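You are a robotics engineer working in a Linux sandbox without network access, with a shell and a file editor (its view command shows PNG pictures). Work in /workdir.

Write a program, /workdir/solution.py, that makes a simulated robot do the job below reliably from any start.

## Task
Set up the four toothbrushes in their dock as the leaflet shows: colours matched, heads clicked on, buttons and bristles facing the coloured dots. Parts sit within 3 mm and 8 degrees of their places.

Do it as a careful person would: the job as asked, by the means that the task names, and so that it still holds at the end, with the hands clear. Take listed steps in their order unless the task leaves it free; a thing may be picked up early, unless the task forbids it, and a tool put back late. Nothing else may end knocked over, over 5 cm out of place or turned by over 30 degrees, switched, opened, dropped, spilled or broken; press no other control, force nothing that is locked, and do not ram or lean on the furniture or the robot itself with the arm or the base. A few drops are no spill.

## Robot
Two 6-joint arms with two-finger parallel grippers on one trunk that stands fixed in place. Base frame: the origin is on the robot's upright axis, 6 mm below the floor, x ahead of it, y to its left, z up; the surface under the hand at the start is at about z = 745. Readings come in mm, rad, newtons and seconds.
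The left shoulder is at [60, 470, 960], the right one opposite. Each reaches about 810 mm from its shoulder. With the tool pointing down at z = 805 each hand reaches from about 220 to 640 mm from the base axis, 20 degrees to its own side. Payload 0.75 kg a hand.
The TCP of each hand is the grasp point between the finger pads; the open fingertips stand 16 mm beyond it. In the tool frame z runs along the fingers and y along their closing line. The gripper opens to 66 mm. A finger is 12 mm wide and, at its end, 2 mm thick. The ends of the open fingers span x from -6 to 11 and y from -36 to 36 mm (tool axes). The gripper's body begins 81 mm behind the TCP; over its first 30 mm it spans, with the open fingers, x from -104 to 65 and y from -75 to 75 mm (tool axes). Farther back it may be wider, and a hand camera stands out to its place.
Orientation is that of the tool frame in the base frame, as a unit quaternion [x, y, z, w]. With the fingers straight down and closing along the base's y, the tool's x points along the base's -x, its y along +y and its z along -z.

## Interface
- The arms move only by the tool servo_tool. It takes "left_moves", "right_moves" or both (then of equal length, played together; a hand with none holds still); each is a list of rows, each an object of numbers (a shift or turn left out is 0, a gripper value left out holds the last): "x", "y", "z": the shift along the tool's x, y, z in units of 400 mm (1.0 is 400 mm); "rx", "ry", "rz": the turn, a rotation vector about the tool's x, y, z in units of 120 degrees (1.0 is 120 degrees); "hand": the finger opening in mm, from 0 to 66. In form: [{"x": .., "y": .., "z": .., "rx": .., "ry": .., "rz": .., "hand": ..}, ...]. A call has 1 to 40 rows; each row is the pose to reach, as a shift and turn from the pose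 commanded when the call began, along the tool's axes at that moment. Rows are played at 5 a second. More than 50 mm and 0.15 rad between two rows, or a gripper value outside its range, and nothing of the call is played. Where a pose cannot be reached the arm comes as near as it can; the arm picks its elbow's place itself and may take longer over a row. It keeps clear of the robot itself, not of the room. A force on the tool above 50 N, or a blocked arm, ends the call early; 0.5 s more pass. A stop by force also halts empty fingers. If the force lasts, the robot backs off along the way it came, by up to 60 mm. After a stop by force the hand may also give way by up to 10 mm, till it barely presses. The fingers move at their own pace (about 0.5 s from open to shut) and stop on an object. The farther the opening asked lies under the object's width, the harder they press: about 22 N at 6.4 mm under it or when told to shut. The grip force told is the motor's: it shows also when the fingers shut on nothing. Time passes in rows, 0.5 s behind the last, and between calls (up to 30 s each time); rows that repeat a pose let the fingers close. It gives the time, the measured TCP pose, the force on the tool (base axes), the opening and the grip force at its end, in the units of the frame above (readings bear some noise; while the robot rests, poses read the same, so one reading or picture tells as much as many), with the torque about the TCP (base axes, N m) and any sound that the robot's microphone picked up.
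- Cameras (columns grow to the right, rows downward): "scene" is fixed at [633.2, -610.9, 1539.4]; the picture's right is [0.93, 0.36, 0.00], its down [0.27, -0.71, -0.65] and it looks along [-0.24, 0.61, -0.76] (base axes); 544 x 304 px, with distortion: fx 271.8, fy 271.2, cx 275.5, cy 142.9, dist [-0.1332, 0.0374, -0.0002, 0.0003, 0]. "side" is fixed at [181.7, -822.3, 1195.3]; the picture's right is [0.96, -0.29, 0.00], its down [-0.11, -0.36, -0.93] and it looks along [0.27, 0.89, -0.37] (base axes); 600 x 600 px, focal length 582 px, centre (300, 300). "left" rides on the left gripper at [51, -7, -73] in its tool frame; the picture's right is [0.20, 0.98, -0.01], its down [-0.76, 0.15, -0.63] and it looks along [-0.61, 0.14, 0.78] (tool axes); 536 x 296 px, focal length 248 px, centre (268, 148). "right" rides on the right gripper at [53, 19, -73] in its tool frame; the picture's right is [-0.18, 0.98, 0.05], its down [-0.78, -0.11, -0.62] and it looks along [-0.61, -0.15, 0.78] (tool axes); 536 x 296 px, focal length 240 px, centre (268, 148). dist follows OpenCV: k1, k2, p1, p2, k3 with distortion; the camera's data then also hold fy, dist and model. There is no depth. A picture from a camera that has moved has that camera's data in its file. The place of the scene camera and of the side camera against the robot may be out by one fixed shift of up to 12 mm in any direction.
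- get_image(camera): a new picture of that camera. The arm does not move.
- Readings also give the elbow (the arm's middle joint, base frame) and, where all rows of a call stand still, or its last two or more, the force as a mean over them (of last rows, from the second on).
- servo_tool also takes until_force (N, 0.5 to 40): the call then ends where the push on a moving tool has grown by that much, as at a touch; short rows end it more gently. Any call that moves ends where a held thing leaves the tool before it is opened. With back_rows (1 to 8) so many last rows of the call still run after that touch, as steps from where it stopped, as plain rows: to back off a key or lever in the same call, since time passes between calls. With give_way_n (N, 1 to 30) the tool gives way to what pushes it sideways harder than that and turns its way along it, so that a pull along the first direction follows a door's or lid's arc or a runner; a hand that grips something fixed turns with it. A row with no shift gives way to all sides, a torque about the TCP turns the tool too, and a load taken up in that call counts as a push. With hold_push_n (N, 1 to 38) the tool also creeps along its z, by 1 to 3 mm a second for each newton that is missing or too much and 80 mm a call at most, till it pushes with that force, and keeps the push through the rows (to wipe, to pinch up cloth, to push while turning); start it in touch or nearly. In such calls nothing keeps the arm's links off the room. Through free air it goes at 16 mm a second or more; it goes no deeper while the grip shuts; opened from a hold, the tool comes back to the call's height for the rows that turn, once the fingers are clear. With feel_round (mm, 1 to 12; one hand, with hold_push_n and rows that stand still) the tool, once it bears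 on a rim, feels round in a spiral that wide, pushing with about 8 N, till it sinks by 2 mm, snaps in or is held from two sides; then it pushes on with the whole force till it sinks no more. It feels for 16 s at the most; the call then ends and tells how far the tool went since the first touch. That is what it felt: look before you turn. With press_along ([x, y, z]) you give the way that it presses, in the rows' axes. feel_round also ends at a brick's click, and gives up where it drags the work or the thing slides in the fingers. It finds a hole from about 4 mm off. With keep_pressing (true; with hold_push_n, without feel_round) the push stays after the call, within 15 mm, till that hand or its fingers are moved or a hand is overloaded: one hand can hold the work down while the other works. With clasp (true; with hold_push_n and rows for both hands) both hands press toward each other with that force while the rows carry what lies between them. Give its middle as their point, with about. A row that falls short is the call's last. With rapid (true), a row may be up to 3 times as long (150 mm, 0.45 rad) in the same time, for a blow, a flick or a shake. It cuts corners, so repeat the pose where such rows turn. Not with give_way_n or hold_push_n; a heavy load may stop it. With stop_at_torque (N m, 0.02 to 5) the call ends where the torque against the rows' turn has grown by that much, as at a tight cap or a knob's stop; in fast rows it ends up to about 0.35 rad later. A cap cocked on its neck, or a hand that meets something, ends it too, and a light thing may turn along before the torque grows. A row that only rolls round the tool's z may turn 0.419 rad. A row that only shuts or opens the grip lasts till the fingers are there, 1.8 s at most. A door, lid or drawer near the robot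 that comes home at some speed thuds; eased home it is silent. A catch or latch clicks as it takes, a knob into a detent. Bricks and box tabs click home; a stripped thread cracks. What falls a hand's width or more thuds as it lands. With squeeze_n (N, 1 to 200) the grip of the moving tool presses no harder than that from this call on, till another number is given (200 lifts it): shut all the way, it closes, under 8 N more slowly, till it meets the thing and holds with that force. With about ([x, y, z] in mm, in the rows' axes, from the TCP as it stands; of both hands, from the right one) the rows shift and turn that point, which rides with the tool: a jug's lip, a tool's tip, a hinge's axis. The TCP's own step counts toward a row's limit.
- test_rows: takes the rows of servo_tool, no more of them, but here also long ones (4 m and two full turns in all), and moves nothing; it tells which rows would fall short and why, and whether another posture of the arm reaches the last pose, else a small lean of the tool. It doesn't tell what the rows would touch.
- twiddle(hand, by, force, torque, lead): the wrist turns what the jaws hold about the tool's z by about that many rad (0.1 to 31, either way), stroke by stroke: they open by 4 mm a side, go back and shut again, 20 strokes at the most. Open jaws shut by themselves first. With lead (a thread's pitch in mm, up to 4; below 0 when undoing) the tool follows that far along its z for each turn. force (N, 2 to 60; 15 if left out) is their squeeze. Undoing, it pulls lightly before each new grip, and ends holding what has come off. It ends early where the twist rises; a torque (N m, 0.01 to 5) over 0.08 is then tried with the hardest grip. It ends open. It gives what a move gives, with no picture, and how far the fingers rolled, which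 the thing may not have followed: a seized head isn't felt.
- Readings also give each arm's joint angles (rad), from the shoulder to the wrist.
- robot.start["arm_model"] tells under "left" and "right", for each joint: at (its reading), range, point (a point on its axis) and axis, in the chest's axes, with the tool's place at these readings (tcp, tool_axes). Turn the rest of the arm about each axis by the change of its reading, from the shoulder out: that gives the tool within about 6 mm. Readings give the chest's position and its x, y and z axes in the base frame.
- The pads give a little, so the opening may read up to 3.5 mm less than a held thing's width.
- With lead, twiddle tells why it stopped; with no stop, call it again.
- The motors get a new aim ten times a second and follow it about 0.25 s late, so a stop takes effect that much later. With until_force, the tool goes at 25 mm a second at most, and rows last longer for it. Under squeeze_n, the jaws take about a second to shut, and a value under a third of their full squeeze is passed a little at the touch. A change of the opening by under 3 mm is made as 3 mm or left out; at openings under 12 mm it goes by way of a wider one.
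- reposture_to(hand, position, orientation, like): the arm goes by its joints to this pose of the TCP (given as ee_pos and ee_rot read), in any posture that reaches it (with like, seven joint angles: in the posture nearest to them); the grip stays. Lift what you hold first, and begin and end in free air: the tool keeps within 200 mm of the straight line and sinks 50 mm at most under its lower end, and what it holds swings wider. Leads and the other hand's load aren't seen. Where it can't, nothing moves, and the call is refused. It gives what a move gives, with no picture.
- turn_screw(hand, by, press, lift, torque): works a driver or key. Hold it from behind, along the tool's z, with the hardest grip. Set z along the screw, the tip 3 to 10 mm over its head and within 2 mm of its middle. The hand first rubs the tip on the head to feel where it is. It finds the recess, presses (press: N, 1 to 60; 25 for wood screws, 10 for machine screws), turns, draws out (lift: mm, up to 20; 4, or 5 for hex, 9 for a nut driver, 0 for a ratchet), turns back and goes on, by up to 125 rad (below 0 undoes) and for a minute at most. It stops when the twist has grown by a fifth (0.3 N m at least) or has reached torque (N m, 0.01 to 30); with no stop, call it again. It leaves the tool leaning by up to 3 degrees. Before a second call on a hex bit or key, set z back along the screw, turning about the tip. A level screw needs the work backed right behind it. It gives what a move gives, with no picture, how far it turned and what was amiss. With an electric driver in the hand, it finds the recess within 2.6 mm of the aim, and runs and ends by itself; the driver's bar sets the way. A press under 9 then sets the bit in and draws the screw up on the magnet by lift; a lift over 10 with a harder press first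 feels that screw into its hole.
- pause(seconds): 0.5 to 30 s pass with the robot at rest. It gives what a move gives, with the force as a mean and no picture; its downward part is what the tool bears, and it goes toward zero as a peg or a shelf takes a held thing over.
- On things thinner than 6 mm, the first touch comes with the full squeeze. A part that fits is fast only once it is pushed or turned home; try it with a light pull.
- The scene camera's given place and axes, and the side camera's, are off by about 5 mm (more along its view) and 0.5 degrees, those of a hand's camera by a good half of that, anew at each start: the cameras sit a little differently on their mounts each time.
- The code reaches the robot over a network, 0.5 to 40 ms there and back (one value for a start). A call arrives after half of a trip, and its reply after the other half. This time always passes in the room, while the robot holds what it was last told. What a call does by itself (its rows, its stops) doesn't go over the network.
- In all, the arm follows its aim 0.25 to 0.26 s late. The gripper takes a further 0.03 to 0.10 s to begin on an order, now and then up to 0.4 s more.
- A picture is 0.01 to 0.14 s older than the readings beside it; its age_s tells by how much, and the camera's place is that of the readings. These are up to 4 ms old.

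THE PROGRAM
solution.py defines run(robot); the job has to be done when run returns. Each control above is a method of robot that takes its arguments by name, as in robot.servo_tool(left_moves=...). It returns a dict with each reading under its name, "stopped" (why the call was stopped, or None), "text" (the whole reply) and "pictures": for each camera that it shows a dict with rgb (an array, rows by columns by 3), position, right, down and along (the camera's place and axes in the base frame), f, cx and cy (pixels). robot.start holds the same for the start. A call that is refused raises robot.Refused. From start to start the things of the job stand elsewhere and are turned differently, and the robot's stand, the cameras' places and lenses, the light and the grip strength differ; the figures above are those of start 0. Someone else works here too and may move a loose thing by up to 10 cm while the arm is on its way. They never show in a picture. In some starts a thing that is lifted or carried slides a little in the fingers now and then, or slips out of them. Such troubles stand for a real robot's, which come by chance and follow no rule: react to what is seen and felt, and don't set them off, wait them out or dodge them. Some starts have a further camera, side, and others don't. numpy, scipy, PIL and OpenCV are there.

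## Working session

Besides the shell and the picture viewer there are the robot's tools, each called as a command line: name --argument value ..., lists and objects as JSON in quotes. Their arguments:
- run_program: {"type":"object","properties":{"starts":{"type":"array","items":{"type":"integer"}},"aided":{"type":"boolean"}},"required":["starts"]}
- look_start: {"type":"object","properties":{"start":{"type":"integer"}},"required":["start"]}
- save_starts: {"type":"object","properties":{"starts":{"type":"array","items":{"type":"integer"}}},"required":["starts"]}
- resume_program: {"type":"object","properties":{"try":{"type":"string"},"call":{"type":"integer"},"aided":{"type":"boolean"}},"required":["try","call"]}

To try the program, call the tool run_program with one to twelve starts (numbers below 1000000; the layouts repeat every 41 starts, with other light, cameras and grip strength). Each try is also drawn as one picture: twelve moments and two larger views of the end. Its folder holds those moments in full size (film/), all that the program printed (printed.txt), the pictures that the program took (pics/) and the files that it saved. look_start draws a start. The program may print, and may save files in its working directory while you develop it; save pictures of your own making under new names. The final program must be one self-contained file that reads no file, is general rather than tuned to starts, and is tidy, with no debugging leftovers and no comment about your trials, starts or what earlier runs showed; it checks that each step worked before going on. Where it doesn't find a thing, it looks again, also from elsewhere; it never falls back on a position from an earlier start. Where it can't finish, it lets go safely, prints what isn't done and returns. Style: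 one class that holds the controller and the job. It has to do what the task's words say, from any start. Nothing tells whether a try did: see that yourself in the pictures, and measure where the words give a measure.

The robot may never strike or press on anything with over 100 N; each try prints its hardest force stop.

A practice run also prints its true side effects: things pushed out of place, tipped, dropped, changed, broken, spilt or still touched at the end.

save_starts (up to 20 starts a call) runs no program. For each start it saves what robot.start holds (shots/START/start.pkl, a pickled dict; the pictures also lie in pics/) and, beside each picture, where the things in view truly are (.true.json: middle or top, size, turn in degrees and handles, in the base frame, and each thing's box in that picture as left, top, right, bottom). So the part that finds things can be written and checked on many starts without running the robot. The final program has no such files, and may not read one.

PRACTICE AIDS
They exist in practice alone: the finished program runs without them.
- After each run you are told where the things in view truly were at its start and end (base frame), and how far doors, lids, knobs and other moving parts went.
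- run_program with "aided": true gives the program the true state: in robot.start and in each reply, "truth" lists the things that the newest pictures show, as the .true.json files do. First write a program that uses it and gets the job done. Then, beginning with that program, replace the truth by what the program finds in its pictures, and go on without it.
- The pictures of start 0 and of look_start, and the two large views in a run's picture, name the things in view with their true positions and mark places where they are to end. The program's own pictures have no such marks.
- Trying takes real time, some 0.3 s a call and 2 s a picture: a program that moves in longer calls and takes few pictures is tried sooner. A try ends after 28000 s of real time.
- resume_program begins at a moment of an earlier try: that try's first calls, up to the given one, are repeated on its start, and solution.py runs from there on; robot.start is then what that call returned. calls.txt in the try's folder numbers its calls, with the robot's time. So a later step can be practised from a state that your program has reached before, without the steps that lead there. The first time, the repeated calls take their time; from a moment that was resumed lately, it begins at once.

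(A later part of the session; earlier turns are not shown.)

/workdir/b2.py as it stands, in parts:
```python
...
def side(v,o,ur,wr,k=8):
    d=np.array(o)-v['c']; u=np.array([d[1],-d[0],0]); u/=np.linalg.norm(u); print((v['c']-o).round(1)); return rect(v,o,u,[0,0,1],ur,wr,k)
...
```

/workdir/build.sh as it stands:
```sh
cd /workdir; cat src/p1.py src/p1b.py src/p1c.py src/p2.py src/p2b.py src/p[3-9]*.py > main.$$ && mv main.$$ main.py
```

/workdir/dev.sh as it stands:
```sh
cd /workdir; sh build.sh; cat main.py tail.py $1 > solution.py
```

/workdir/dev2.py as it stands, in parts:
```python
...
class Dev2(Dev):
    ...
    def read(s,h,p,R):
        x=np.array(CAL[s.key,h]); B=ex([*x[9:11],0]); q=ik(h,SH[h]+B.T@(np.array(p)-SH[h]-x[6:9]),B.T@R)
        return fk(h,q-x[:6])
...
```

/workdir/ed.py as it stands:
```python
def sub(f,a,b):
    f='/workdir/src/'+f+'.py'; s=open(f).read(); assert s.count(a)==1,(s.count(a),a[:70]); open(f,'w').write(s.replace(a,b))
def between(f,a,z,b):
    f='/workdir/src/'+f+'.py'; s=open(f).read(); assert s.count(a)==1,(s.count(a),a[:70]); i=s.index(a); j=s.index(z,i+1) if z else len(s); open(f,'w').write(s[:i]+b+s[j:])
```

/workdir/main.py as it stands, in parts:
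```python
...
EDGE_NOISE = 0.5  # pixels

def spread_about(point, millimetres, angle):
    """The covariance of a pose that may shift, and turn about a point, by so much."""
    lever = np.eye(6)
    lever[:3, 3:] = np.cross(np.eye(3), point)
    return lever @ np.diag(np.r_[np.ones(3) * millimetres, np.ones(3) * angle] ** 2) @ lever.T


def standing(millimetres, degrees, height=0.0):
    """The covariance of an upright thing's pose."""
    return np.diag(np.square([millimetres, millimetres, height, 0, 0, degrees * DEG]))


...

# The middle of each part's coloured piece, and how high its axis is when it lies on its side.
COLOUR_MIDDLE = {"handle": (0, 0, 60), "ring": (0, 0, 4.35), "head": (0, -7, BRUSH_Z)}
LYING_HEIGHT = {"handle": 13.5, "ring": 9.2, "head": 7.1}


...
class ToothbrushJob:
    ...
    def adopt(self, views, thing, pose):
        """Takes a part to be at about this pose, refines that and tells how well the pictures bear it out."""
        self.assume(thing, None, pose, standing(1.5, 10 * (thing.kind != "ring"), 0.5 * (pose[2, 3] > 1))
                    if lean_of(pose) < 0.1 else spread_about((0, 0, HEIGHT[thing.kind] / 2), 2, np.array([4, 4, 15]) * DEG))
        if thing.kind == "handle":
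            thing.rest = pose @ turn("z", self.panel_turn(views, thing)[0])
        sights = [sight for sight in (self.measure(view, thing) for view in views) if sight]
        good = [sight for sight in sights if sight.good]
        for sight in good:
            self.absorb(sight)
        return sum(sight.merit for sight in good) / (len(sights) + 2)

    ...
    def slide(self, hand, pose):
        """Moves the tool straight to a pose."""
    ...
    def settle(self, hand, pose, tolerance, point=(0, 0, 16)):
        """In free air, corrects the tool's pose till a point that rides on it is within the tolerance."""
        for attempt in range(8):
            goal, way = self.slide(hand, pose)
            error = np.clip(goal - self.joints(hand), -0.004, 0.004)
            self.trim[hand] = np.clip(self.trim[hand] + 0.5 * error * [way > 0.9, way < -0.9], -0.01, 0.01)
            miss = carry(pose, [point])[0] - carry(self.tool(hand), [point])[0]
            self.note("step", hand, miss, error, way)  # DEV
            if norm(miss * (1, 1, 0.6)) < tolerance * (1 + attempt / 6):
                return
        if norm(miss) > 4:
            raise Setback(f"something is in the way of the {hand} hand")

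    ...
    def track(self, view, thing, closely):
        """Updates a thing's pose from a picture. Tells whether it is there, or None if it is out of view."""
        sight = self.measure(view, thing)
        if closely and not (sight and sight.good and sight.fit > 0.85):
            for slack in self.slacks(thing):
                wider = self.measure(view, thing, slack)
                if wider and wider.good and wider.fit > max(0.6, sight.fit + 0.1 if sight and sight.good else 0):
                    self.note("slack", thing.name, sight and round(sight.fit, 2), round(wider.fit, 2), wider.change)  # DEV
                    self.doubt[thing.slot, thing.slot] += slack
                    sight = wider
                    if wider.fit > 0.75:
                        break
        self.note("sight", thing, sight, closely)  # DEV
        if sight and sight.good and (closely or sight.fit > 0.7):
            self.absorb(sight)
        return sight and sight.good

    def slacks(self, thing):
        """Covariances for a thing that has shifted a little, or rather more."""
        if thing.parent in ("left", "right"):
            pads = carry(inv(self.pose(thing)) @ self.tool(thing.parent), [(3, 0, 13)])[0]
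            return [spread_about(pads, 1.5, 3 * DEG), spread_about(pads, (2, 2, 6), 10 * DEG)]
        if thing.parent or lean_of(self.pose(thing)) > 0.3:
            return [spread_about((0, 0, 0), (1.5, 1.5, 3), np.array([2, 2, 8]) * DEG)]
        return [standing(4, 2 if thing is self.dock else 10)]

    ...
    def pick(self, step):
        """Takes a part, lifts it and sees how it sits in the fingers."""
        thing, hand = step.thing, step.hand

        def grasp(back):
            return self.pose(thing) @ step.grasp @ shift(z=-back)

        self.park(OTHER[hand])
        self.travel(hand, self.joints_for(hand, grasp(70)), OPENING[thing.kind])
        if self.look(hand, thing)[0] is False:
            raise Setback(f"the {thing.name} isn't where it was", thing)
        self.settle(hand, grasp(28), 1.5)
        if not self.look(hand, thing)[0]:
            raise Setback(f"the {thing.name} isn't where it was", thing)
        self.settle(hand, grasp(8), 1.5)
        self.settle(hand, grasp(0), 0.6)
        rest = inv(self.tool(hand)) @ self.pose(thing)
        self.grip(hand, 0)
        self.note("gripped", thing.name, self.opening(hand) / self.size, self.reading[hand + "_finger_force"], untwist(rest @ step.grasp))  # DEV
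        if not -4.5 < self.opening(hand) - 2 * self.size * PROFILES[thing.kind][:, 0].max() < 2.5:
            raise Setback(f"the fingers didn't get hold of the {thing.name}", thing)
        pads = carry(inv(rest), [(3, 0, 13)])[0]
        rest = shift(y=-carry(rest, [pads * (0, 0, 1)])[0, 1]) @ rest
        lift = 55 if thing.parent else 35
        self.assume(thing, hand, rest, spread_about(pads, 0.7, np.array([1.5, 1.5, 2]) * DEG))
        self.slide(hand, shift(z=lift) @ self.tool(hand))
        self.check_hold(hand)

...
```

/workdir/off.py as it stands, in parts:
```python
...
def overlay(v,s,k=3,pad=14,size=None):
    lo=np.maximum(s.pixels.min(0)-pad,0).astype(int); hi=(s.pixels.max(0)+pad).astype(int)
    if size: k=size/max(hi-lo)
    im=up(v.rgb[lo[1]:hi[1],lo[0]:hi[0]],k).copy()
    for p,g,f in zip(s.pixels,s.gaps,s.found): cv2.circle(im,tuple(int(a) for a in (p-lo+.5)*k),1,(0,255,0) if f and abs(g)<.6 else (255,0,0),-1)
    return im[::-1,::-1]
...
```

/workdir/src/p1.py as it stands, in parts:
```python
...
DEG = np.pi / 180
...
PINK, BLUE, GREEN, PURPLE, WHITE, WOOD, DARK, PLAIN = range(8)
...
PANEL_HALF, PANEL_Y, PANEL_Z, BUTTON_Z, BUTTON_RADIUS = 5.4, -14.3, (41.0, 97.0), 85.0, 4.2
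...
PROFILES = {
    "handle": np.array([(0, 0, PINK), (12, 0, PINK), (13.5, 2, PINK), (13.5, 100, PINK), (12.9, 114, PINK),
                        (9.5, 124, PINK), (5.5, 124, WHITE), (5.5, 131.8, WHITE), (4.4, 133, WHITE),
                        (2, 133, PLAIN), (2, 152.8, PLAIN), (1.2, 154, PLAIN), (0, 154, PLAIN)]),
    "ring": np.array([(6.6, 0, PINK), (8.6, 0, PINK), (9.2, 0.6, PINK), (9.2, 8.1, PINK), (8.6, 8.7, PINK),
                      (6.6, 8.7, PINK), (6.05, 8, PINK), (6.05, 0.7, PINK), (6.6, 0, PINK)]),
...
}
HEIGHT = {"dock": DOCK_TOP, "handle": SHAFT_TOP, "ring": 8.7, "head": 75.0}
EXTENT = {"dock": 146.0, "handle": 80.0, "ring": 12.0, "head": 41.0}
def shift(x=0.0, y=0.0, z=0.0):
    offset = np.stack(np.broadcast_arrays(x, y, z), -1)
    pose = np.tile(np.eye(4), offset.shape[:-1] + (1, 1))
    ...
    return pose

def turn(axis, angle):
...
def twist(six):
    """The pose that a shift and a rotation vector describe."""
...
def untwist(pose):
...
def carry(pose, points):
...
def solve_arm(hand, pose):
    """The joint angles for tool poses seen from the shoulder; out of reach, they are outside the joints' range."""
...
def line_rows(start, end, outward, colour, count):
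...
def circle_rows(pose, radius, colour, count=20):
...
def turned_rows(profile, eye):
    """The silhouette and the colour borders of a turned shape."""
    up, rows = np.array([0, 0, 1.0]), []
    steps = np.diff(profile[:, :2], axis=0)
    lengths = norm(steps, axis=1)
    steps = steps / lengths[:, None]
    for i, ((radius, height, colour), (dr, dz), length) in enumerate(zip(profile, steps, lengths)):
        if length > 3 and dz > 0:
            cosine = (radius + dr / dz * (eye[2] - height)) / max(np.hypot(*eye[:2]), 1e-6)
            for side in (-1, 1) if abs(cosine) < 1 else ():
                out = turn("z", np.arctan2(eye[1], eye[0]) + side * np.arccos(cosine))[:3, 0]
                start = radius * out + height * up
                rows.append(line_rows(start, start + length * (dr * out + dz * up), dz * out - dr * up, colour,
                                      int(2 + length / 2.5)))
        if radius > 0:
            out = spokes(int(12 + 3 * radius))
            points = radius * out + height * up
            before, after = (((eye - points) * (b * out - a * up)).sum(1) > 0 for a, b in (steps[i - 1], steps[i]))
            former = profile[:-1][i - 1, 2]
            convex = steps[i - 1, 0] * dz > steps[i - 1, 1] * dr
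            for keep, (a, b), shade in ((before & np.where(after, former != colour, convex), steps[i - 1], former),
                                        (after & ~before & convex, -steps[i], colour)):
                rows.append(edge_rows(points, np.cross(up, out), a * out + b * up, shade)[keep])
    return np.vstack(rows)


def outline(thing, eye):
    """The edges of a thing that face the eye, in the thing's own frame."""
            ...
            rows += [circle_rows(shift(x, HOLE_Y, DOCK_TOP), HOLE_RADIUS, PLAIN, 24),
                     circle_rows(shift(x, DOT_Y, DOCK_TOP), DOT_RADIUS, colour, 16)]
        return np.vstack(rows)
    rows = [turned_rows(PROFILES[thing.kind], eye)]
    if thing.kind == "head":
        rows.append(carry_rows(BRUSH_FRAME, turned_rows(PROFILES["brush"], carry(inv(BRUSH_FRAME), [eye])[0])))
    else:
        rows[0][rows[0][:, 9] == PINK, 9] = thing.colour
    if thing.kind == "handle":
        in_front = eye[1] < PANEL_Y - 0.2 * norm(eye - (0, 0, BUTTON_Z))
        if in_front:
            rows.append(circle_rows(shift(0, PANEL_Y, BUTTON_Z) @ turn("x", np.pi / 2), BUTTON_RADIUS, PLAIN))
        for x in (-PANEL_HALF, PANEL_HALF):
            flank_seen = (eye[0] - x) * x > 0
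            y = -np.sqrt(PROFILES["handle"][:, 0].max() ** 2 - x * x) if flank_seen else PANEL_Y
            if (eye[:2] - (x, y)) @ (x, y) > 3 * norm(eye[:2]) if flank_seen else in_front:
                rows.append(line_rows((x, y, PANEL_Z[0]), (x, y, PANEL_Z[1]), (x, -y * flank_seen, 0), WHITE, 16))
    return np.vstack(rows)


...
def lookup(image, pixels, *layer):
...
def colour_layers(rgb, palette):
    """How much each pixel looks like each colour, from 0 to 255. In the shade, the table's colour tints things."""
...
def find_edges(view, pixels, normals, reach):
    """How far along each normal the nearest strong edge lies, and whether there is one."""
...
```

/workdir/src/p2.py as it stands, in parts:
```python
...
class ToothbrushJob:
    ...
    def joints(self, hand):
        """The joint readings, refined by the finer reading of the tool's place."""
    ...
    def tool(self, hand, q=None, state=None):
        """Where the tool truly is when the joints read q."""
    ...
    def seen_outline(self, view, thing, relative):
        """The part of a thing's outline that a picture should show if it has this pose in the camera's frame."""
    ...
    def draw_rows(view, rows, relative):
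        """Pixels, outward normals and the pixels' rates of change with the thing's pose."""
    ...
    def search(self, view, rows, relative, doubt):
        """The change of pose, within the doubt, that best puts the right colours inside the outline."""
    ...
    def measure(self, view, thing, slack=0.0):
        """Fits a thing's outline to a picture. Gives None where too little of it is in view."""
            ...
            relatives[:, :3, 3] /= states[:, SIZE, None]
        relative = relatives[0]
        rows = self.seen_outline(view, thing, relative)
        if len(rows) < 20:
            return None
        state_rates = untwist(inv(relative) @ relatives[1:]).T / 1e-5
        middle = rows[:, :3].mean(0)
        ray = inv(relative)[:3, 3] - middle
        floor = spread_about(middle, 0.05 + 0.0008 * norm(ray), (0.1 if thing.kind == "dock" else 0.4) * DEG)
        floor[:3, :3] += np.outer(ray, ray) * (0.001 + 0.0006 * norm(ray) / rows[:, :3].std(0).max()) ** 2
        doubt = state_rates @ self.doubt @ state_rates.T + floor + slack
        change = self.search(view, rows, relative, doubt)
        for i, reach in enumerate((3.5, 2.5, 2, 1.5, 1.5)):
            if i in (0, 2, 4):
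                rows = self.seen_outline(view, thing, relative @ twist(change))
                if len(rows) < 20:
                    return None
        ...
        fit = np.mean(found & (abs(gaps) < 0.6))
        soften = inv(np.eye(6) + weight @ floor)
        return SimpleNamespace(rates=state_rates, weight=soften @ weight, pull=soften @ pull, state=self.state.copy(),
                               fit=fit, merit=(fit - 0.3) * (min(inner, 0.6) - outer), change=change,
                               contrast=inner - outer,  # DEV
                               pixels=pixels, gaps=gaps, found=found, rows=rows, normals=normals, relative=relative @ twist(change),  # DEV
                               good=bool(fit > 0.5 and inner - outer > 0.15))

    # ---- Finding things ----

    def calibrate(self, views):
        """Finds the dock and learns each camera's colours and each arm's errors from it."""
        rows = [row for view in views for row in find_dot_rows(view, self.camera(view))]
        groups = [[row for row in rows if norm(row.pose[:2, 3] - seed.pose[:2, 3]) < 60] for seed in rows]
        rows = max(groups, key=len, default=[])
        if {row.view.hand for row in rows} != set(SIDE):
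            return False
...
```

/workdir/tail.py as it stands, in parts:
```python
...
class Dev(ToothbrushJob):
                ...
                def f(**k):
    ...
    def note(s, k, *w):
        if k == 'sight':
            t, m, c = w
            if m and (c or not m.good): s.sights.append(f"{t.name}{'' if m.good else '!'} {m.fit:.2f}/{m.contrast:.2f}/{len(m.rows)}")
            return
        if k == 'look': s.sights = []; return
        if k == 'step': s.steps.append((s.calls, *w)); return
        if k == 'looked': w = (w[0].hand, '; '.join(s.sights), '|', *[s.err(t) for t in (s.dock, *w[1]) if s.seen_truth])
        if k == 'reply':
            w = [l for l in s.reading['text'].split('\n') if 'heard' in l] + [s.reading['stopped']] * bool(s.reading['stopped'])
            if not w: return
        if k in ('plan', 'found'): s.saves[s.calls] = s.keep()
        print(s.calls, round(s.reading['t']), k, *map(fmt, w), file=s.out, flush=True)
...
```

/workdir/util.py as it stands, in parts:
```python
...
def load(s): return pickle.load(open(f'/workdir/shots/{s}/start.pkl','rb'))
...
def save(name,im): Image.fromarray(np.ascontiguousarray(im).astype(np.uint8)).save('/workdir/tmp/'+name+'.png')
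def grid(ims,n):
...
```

```bash
cd /workdir && cat > lg.py <<'E'
from off import *
def runlog(r):
    r=glob.glob(f'/workdir/runs/*{r}')[0]; return (r,)+pickle.load(open(r+'/log.pkl','rb'))
def job(d):
    import copy; J=ToothbrushJob.__new__(ToothbrushJob); J.__dict__.update(copy.deepcopy(d)); return J
def at(L,call):
    c,v,d=[l for l in L[1] if l[0]==call][0]; J=job(d); v=SimpleNamespace(**v.__dict__)
    v.rgb=np.array(Image.open(f'{L[0]}/pics/{c:03d}_{v.hand}.png').convert('RGB')); v.light=(v.rgb/np.float32(255))**2.2
    v.layers=colour_layers(v.rgb,J.palette[v.hand]) if J.palette else None
    return J,v
E
python3 - <<'E'
from lg import *
L=runlog('017_start30')
last={}
for c,v,d in L[1]:
    for t in d['seen_truth']:
        if 'handle' in t['name'] and last.get(t['name'],[(0,0)])[-1][1]!=t['yaw']: last.setdefault(t['name'],[]).append((c,t['yaw']))
for k,v in last.items(): print(k,v)
S=L[2]; print(len(S))
for s in S[-32:]: print(s[0],s[1][0],s[2].round(1),(s[3]*1000).round(1),s[4].round(1))
E
grep "release\|gripped" runs/017_start30/log.txt | cut -c1-100; ls runs/017_start30/pics | wc -l; ls runs/017_start30/pics | tail -3
```

```text
pink toothbrush handle [(5, -50.0), (183, -123.0)]
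blue toothbrush handle [(5, -93.0), (97, -125.0), (104, -121.0), (121, -117.0)]
green toothbrush handle [(5, -38.0), (56, -39.0), (61, -119.0), (121, -118.0)]
purple toothbrush handle [(5, -109.0), (143, -123.0), (150, -122.0)]
185
532 r [0.5 0.8 0.4] [ 1.   0.2 -2.2  0.8  0.5  1.9] [ 1.  1.  1. -1. -0.  1.]
545 r [-0.9  1.6  0.9] [ 2.5 -0.6 -1.   2.  -1.8  4. ] [ 1.  1.  1.  1. -1. -1.]
546 r [-0.9 -0.3 -0.4] [ 2.  -0.7  1.7 -3.2  0.9  4. ] [ 1.  -0.6 -1.   1.  -1.   1. ]
549 r [0.6 1.1 2.8] [ 0.6 -0.3 -4.  -0.7  4.  -0.4] [ 1.  -0.4  1.  -1.  -1.   1. ]
550 r [0.1 0.6 1.6] [ 0.8 -0.6 -4.  -0.7  2.4  4. ] [ 0.6 -0.3 -1.  -0.7  1.  -0.4]
551 r [ 0.1  0.4 -0.1] [ 0.8 -0.2  0.9 -0.8 -2.8  3.6] [ 0.8 -0.6 -1.  -0.7  1.   1. ]
578 r [-1.1 -0.1  0.3] [ 0.6 -4.   4.   1.3 -4.   0.1] [ 0.6  1.   1.   1.  -1.   0.1]
580 r [-0.7 -0.4 -0.9] [ 1.6 -0.8  4.  -4.  -4.   0.6] [ 0.8  1.   1.   1.  -1.   0.6]
581 r [-0.7 -0.4 -0. ] [ 1.4 -0.9  1.9 -4.   1.1  4. ] [ 1.   1.   1.  -1.  -1.   0.6]
582 r [0.3 0.8 0.2] [-1.4 -0.8  0.7  4.  -3.4 -4. ] [ 1.  -0.9  1.  -1.   1.   1. ]
583 r [-0.2  1.1  0.2] [ 0.5 -0.9  0.8  4.  -2.3 -1.4] [-1.  -0.8  0.7  1.  -1.  -1. ]
584 r [-0.6 -0.5  0.7] [ 0.5 -0.4 -2.4 -1.9  4.   3.6] [ 0.5 -0.9  0.8  1.  -1.  -1. ]
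591 r [ 0.2  0.6 -0.7] [ 1.9  4.  -4.  -3.5  3.4  2.5] [-1.  1.  1.  1. -1. -1.]
593 r [-1.2 -1.  -0.5] [ 2.8  0.6  1.3 -4.   3.5  4. ] [ 1.  1. -1. -1.  1. -1.]
594 r [-0.4  0.7 -0.2] [ 0.4  0.2  0.3  3.6 -2.4  1. ] [ 1.   0.6  1.  -1.   1.   1. ]
595 r [ 0.8 -0.1  0. ] [-0.3 -0.2  0.3 -3.7 -2.3  3. ] [ 0.4  0.2  0.3  1.  -1.   1. ]
596 r [-0.9 -0.1  0.1] [ 3.  -0.1 -0.3 -3.6  3.4  4. ] [-0.3 -0.2  0.3 -1.  -1.   1. ]
607 l [ 0.8 -1.2  1.5] [-1.3 -0.4 -2.5  4.  -2.8  2.3] [ 1.  1. -1. -1. -1.  1.]
608 l [ 0.   1.  -1.1] [-0.8  0.2  2.2  0.8  0.8 -4. ] [-1.  -0.4 -1.   1.  -1.   1. ]
610 l [-0.1 -0.5  0.9] [-0.1 -1.1 -0.6  2.7  0.2 -2.3] [ 0.6  1.  -1.  -1.   1.   0.7]
611 l [-0.2 -0.7  0.5] [ 0.3  0.  -1.1  2.3 -1.1 -1.7] [ 0.2  1.  -1.   1.   1.  -1. ]
612 l [ 0.   1.6 -2.4] [ 0.2  0.6  4.  -4.  -3.1  4. ] [ 0.3  0.  -1.   1.  -1.  -1. ]
613 l [ 0.5 -0.6  1.8] [ 0.7 -0.7 -4.  -4.   4.   3.3] [ 0.2  0.6  1.  -1.  -1.   1. ]
614 l [ 0.6 -1.1  1.2] [-0.1 -0.  -2.4 -0.7 -2.6  1.3] [ 0.7 -0.7 -1.  -1.   1.   1. ]
615 l [ 0.4 -1.1  1.1] [ 0.2  0.1 -2.2 -0.7 -2.5  1.3] [-0.1 -0.  -1.  -0.7 -1.   1. ]
616 l [ 0.4 -1.1  1.1] [ 0.2  0.1 -2.2 -0.7 -2.5  1.3] [ 0.2  0.1 -1.  -0.7 -1.   1. ]
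617 l [-1.1  1.8 -2.7] [ 0.3 -0.5  4.   1.3 -2.4 -4. ] [ 0.2  0.1 -1.  -0.7 -1.   1. ]
618 l [0.2 0.1 1.3] [ 0.2 -0.8 -4.  -2.7  4.   4. ] [ 0.3 -0.5  1.   1.  -1.  -1. ]
631 l [0.3 0.3 0.5] [ 0.9 -3.9  4.  -4.  -4.   4. ] [-1.  1.  1.  1. -1. -1.]
634 l [ 0.8  0.1 -0.4] [ 0.3  0.5  1.9 -4.  -4.   4. ] [ 0.2  0.7  1.  -1.  -1.   1. ]
635 l [-0.1 -1.2 -0.2] [-0.1  0.2  1.8  4.  -4.  -4. ] [ 0.3  0.5  1.  -1.  -1.   1. ]
636 l [-0.1  0.1 -0.6] [ 0.2  0.8  0.7 -1.  -0.7  4. ] [-0.1  0.2  1.   1.  -1.  -1. ]
54 148 gripped green handle 24.85 33.40 [-0.3,-0.0,-0.1,-0.0,0.0,0.3]
75 188 release green handle [-0.4,-0.4,0.6,-0.1,0.1,-0.0]
89 218 gripped blue handle 24.83 32.90 [-0.3,-0.2,-0.7,-0.1,0.2,0.2]
118 270 release blue handle [0.4,-0.2,0.7,-0.0,0.0,0.0]
135 308 gripped purple handle 24.52 32.90 [-0.5,0.2,0.3,-0.0,-0.3,-0.1]
160 356 release purple handle [0.6,0.1,0.8,-0.1,-0.1,0.4]
175 388 gripped pink handle 24.81 32.80 [-0.3,0.3,-0.1,-0.1,-0.3,0.1]
200 436 release pink handle [-0.1,0.2,0.5,0.1,-0.0,0.2]
219 474 gripped green ring 17.00 32.90 [-0.3,-0.1,-0.1,0.1,0.1,0.1]
240 513 release green ring [0.5,0.1,1.0,0.0,0.0,-0.3]
255 547 gripped blue ring 17.01 33.30 [0.4,-0.4,0.2,0.0,-0.1,-0.1]
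283 597 release blue ring [-0.4,0.5,1.2,-0.1,-0.1,-0.3]
301 634 gripped purple ring 17.21 33.40 [-0.4,0.4,0.4,-0.0,-0.0,-0.3]
317 666 release purple ring [0.0,0.7,2.3,0.3,0.2,-0.3]
334 709 gripped pink ring 17.01 33.20 [-0.4,-0.0,-0.3,-0.1,-0.2,-0.2]
345 732 release pink ring [-0.4,0.1,0.3,0.2,0.0,0.0]
366 776 gripped pink ring 17.01 33.10 [0.5,-0.2,-0.5,0.0,0.1,-0.1]
389 828 release pink ring [-0.2,-0.8,1.6,-0.0,0.0,-0.0]
406 873 gripped head 13.21 33.10 [0.0,0.3,0.0,0.0,0.0,0.2]
438 924 release head [0.5,-0.5,-1.4,-0.1,-0.1,0.3]
454 959 gripped head 13.22 32.80 [-0.2,0.3,0.2,-0.0,-0.1,0.1]
466 980 release head [-0.9,-0.7,0.6,-0.3,0.2,0.1]
486 1024 gripped head 13.22 33.20 [0.2,-0.1,0.2,0.0,-0.0,-0.1]
515 1069 release head [-0.8,-0.1,-1.0,-0.0,0.2,0.2]
534 1104 gripped head 13.22 32.80 [0.2,0.9,-0.4,-0.1,-0.0,0.0]
568 1158 release head [0.4,-0.2,0.5,-0.1,-0.2,0.2]
586 1196 gripped head 13.22 32.90 [0.6,-0.2,-0.7,0.2,0.3,0.1]
597 1213 release head [-0.4,0.9,0.2,0.1,0.0,-0.0]
620 1258 gripped head 13.22 32.90 [-0.7,0.2,-1.1,-0.1,0.2,-0.2]
655 1313 release head [0.3,0.0,-1.0,0.0,0.0,-0.2]
300
714_left.png
715_right.json
715_right.png
```

```bash
cd /workdir && python3 - <<'E'
s=open('lg.py').read()
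s=s.replace("""v.rgb=np.array(Image.open(f'{L[0]}/pics/{c:03d}_{v.hand}.png').convert('RGB'))""","""F=sorted((f for f in glob.glob(L[0]+'/pics/*.png') if '/000_' not in f),key=lambda f:int(f.split('/')[-1].split('_')[0]))[-len(L[1]):]
    v.rgb=np.array(Image.open(F[[l[0] for l in L[1]].index(c)]).convert('RGB'))""")
open('lg.py','w').write(s)
E
grep -v "servo_tool\|get_image" runs/017_start30/calls.txt | head -8; awk '$1>=80 && $1<=205' runs/017_start30/log.txt | grep "looked\|slack" | sed 's/dock [^;]*;//; s/dock:[^ ]*//' | cut -c1-130; python3 - <<'E'
from lg import *
L=runlog('017_start30'); ims=[]
for col,lo,hi in((BLUE,80,125),(PURPLE,125,165),(PINK,166,205)):
  n=0
  for c,_,_ in L[1]:
    if lo<c<hi and n<6:
        J,v=at(L,c); m=J.measure(v,J.handles[col])
        if m: ims.append(overlay(v,m,size=300)); n+=1
save('a',grid(ims,6))
E
```

```text
1 0.8 s reposture_to
2 1.5 s reposture_to
83 210 looked left  blue handle 0.91/0.44/155 |  blue handle:[2.6,1.4,0.9]y0t0/0
85 212 looked left  blue handle 0.83/0.38/165 |  blue handle:[2.6,1.4,1.0]y0t0/0
91 221 looked left  blue handle 0.87/0.27/167 |  blue handle:[2.7,1.8,1.6]y7t1/0
97 242 looked left  blue handle! 0.77/0.12/168; green handle! 0.74/0.08/35 |  blue handle:[2.8,2.9,1.1]y7t0/0
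98 242 looked right  blue handle 0.83/0.47/178; head! 0.80/0.07/74 |  blue handle:[2.7,3.0,1.4]y3t0/0
104 250 slack blue handle 0.51 0.61 [7.0,1.1,-1.2,0.1,-2.6,6.8]
104 250 looked left  blue handle 0.61/0.18/171 |  blue handle:[1.2,-0.3,0.5]y9t3/0
105 250 slack blue handle 0.50 0.67 [-6.1,0.2,1.3,-0.5,2.2,-10.6]
105 250 looked right  blue handle 0.67/0.43/179; head! 0.75/0.10/75 |  blue handle:[2.4,2.4,1.7]y-1t0/0
121 274 looked left  blue handle 0.84/0.36/164 |  blue handle:[2.8,2.0,1.1]y6t0/0
122 274 looked right  blue handle 0.90/0.64/228; head! 0.78/0.10/74 |  blue handle:[2.9,2.4,1.6]y1t0/0
128 298 looked left  purple handle 0.89/0.86/140; head! 0.39/0.58/64 |  purple handle:[2.6,2.2,1.0]y1t0/0
130 300 looked left  purple handle 0.82/0.86/147; head! 0.34/0.10/62 |  purple handle:[2.6,2.3,1.0]y2t0/0
137 310 looked left purple handle 0.89/0.62/138; head! 0.43/0.01/61 |  purple handle:[2.4,2.6,1.2]y6t1/0
143 334 looked left purple handle 0.82/0.49/136 |  purple handle:[2.7,3.0,1.8]y6t1/0
144 334 looked right  purple handle 0.88/0.66/181 |  purple handle:[2.6,2.8,1.9]y4t0/0
150 342 looked left purple handle 0.81/0.56/139 |  purple handle:[2.9,2.2,1.5]y5t0/0
151 342 looked right  purple handle 0.89/0.60/183 |  purple handle:[2.8,2.1,1.5]y3t0/0
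163 360 looked left purple handle 0.93/0.82/133 |  purple handle:[3.2,1.1,1.1]y8t0/0
164 360 looked right  purple handle 0.95/0.68/228 |  purple handle:[3.4,2.0,1.7]y2t0/0
169 379 looked left  pink handle 0.82/0.61/157; blue handle! 0.65/0.11/46; green handle! 0.69/0.14/59 |  pink handle:[2.6,1.8,1.0]
171 382 looked left  pink handle 0.80/0.69/161 |  pink handle:[2.6,1.8,1.0]y0t0/0
177 390 looked left  pink handle 0.91/0.61/170; blue handle! 0.44/0.07/75 |  pink handle:[2.5,1.8,1.6]y5t1/1
183 414 looked left  pink handle 0.84/0.28/171 |  pink handle:[3.3,2.3,1.2]y7t0/0
184 414 looked right  pink handle 0.80/0.72/163; purple handle! 0.97/0.07/32 |  pink handle:[3.3,2.4,1.2]y5t0/0
190 422 looked left  pink handle 0.78/0.28/170 |  pink handle:[2.9,2.8,1.1]y6t0/0
191 422 looked right  pink handle 0.79/0.70/189; purple handle! 0.91/0.06/32 |  pink handle:[2.8,2.8,1.1]y5t0/0
203 440 looked left  pink handle 0.84/0.51/160 |  pink handle:[2.5,1.6,1.1]y8t0/0
204 440 looked right  pink handle 0.80/0.68/213; purple handle! 0.84/0.06/31 |  pink handle:[2.6,2.1,1.5]y3t0/0
```

View /workdir/tmp/a.png

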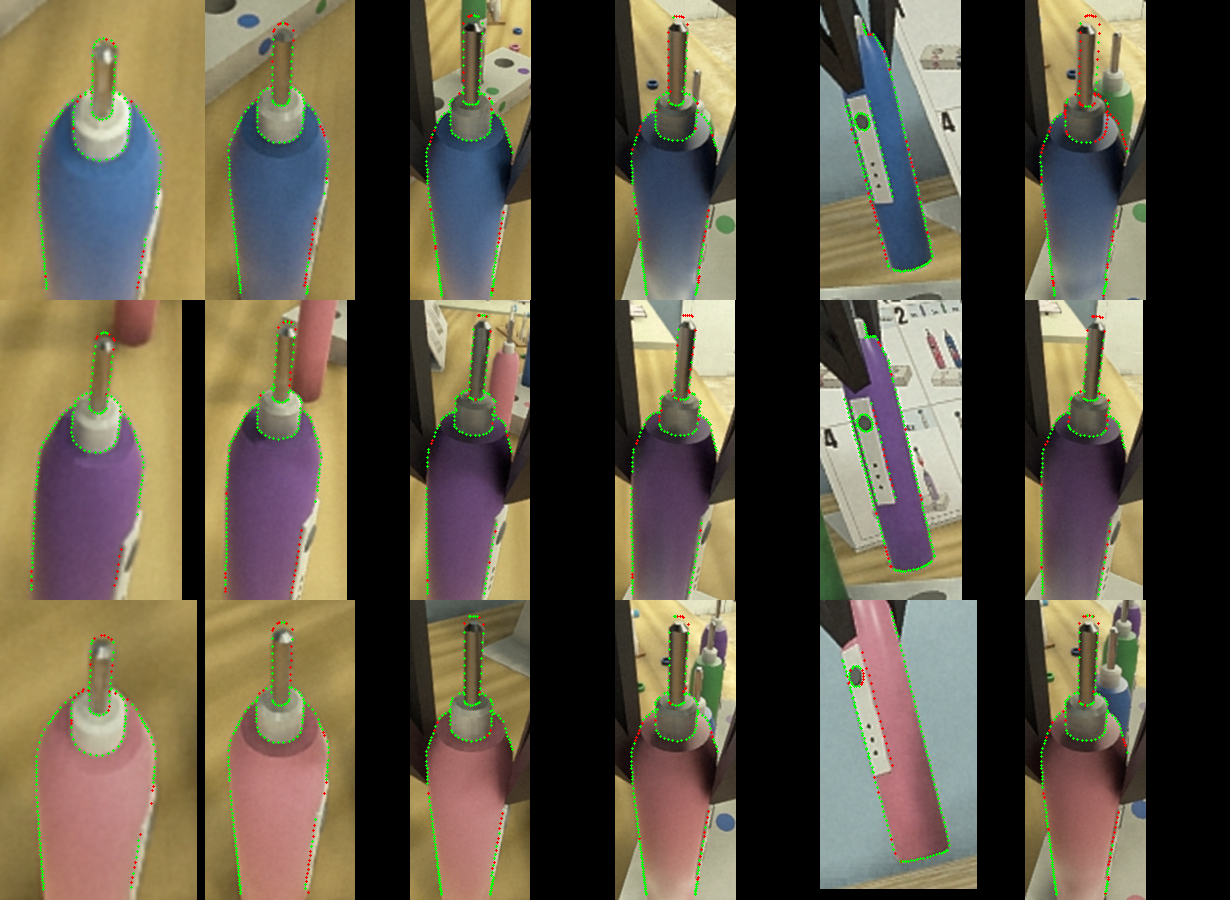

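```bash
cd /workdir && python3 - <<'E'
from ed import *
between('p1','''    if thing.kind == "handle":
        in_front''','''    return np.vstack(rows)


def within''','''    if thing.kind == "handle":
        _, y, z = rows[0][:, :3].T
        rows[0] = rows[0][(y > 0.55 * PANEL_Y) | (z < PANEL_Z[0] - 12) | (z > PANEL_Z[1] + 4)]
        if eye[1] < PANEL_Y - 0.3 * norm(eye - (0, 0, BUTTON_Z)):
            rows.append(circle_rows(shift(0, PANEL_Y, BUTTON_Z) @ turn("x", np.pi / 2), BUTTON_RADIUS, PLAIN))
        for x in (-PANEL_HALF, PANEL_HALF):
            flank_seen = (eye[0] - x) * x > 0
            y = -np.sqrt(RADIUS["handle"] ** 2 - x * x) if flank_seen else PANEL_Y
            if (eye[:2] - (x, y)) @ (x, y) > 0.4 * np.hypot(x, y) * norm(eye[:2] - (x, y)):
                rows.append(line_rows((x, y, PANEL_Z[0]), (x, y, PANEL_Z[1]), (x, -y * flank_seen, 0), WHITE, 16))
''')
sub('p1','HEIGHT = {"dock"','RADIUS = {kind: profile[:, 0].max() for kind, profile in PROFILES.items()}\nHEIGHT = {"dock"')
sub('p1b','''# The middle of each part's coloured piece, and how high its axis is when it lies on its side.''','''# The middle of each part's coloured piece.''')
sub('p1b','''LYING_HEIGHT = {"handle": 13.5, "ring": 9.2, "head": 7.1}\n''','')
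sub('p2b','LYING_HEIGHT','RADIUS')
sub('p5','PROFILES[thing.kind][:, 0].max()','RADIUS[thing.kind]')
between('p2','''        floor = spread_about(middle, 0.05''','''    # ---- Finding things''','''        floor = spread_about(middle, 0.05 + 0.0008 * norm(ray), 0.1 if thing.kind == "dock" else (0.4, 0.4, 1.2))
        floor[:3, :3] += np.outer(ray, ray) * (0.001 + 0.0006 * norm(ray) / rows[:, :3].std(0).max()) ** 2
        doubt = state_rates @ self.doubt @ state_rates.T + floor + slack
        starts = [np.zeros(6), self.search(view, rows, relative, doubt)]
        sights = [self.fit_edges(view, thing, relative, doubt, start) for start in starts[:1 + starts[1].any()]]
        sight = max(filter(None, sights), key=lambda sight: sight.fit + 0.2 * sight.contrast, default=None)
        if sight:
            soften = inv(np.eye(6) + sight.weight @ floor)
            sight.weight, sight.pull = soften @ sight.weight, soften @ sight.pull
            sight.rates, sight.state = state_rates, self.state.copy()
        return sight

    def fit_edges(self, view, thing, relative, doubt, change):
        """Refines a change of pose till the outline lies on the picture's edges, and judges the match."""
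        for i, reach in enumerate((3.5, 2.5, 2, 1.5, 1.5)):
            if i in (0, 3):
                rows = self.seen_outline(view, thing, relative @ twist(change))
                if len(rows) < 20:
                    return None
            pixels, normals, rates = self.draw_rows(view, rows, relative @ twist(change))
            rates = np.einsum("ni,nij->nj", normals, rates)
            gaps, found = find_edges(view, pixels, normals, reach)
            wanted = gaps + rates @ change
            for _ in range(3):
                trust = found / (1 + (4 * gaps / reach) ** 2) / EDGE_NOISE ** 2
                weight, pull = rates.T @ (trust[:, None] * rates), rates.T @ (trust * wanted)
                change = np.linalg.solve(weight + inv(doubt), pull)
                gaps = wanted - rates @ change
        coloured = rows[:, 9] < (WHITE if (rows[:, 9] < WHITE).sum() > 8 else PLAIN)
        inner, outer = (lookup(view.layers, pixels + side * normals, rows[:, 9].astype(int))[coloured].sum()
                        / (255 * max(coloured.sum(), 1)) for side in (-1.2, 2.5))
        fit, large = np.mean(found & (abs(gaps) < 0.6)), len(rows) > 60 and np.ptp(pixels, axis=0).max() > 35
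        return SimpleNamespace(weight=weight, pull=pull, fit=fit, contrast=inner - outer,
                               merit=(fit - 0.3) * (min(inner, 0.6) - outer), gone=fit < 0.6 and inner - outer < 0.05,
                               change=change, pixels=pixels, gaps=gaps, found=found, rows=rows, normals=normals, relative=relative @ twist(change),  # DEV
                               good=bool(fit > 0.5 and inner - outer > 0.15 or large and fit > 0.7))

''')
between('p1b','def spread_about(','def standing(','''def spread_about(point, millimetres, degrees):
    """The covariance of a pose that may shift, and turn about a point, by so much."""
    lever = np.eye(6)
    lever[:3, 3:] = np.cross(np.eye(3), point)
    return lever @ np.diag(np.r_[np.ones(3) * millimetres, np.full(3, DEG) * degrees] ** 2) @ lever.T


''')
sub('p2b','np.array([4, 4, 15]) * DEG','(4, 4, 15)')
sub('p4','spread_about(pads, 1.5, 3 * DEG), spread_about(pads, (2, 2, 6), 10 * DEG)','spread_about(pads, 1.5, 3), spread_about(pads, (2, 2, 6), 10)')
sub('p4','np.array([2, 2, 8]) * DEG','(2, 2, 8)')
sub('p5','np.array([1.5, 1.5, 2]) * DEG','(1.5, 1.5, 2)')
sub('p4','        return sight and sight.good\n','        return sight.good if sight and (sight.good or sight.gone) else None\n')
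sub('p4','or None if it is out of view',"or None if that can't be seen")
between('p3','''        for attempt in range(8):
            goal, way''','''            self.note("step"''','''        aim = pose
        for attempt in range(8):
            goal, way = self.slide(hand, aim)
            error = goal - self.joints(hand)
            self.trim[hand] += 0.35 * np.clip(error, -0.004, 0.004) * [way > 0.9, way < -0.9]
            self.trim[hand] = np.clip(self.trim[hand], -0.008, 0.008)
            miss = carry(pose, [point])[0] - carry(self.tool(hand), [point])[0]
            turned = norm(untwist(inv(pose) @ self.tool(hand))[3:])
            aim = pose if turned > 0.6 * DEG else shift(*miss) @ self.tool(hand)
''')
sub('p3','self.note("step", hand, miss, error, way)','self.note("step", hand, miss, error, way, attempt, goal, solve_arm(hand, self.command[hand]))')
s=open('tail.py').read()
s=s.replace("if k == 'look': s.sights","if k == 'locate': w = (w[0], *[f'{m:.2f}@{p[0]:.0f},{p[1]:.0f},{p[2]:.0f}' for m, p in w[1] if m > .02])\n        if k == 'look': s.sights").replace("(c or not m.good)","(c and t.kind != 'dock' or not m.good and (c or m.gone))").replace("{'' if m.good else '!'}","{'' if m.good else '!!' if m.gone else '?'}")
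open('tail.py','w').write(s)
E
sh dev.sh; python3 - <<'E'
from lg import *
L=runlog('017_start30')
for c,col in((91,BLUE),(97,BLUE),(104,BLUE),(137,PURPLE),(177,PINK),(184,PINK),(191,PINK)):
    J,v=at(L,c); m=J.measure(v,J.handles[col]); print(c,m.fit,m.good,m.change*[1,1,1,57,57,57])
E
```

```text
91 0.7583892617449665 True [-0.93 -0.89  0.11 -0.38  0.41  0.74]
97 0.8344370860927153 True [ 0.94  0.49 -0.17  0.16 -0.39  0.53]
104 0.8456375838926175 True [-0.18  1.09 -0.45  0.29  0.2   0.13]
137 0.8776978417266187 True [-1.53 -0.32 -0.19  0.02  0.54  4.79]
177 0.9084967320261438 True [-0.78  0.08  0.74  0.1   0.24  1.84]
184 0.7925925925925926 True [ 0.84 -1.5  -0.35  0.28  0.04 -4.43]
191 0.7901234567901234 True [ 0.99 -1.8  -0.14  0.07  0.07 -2.91]
```

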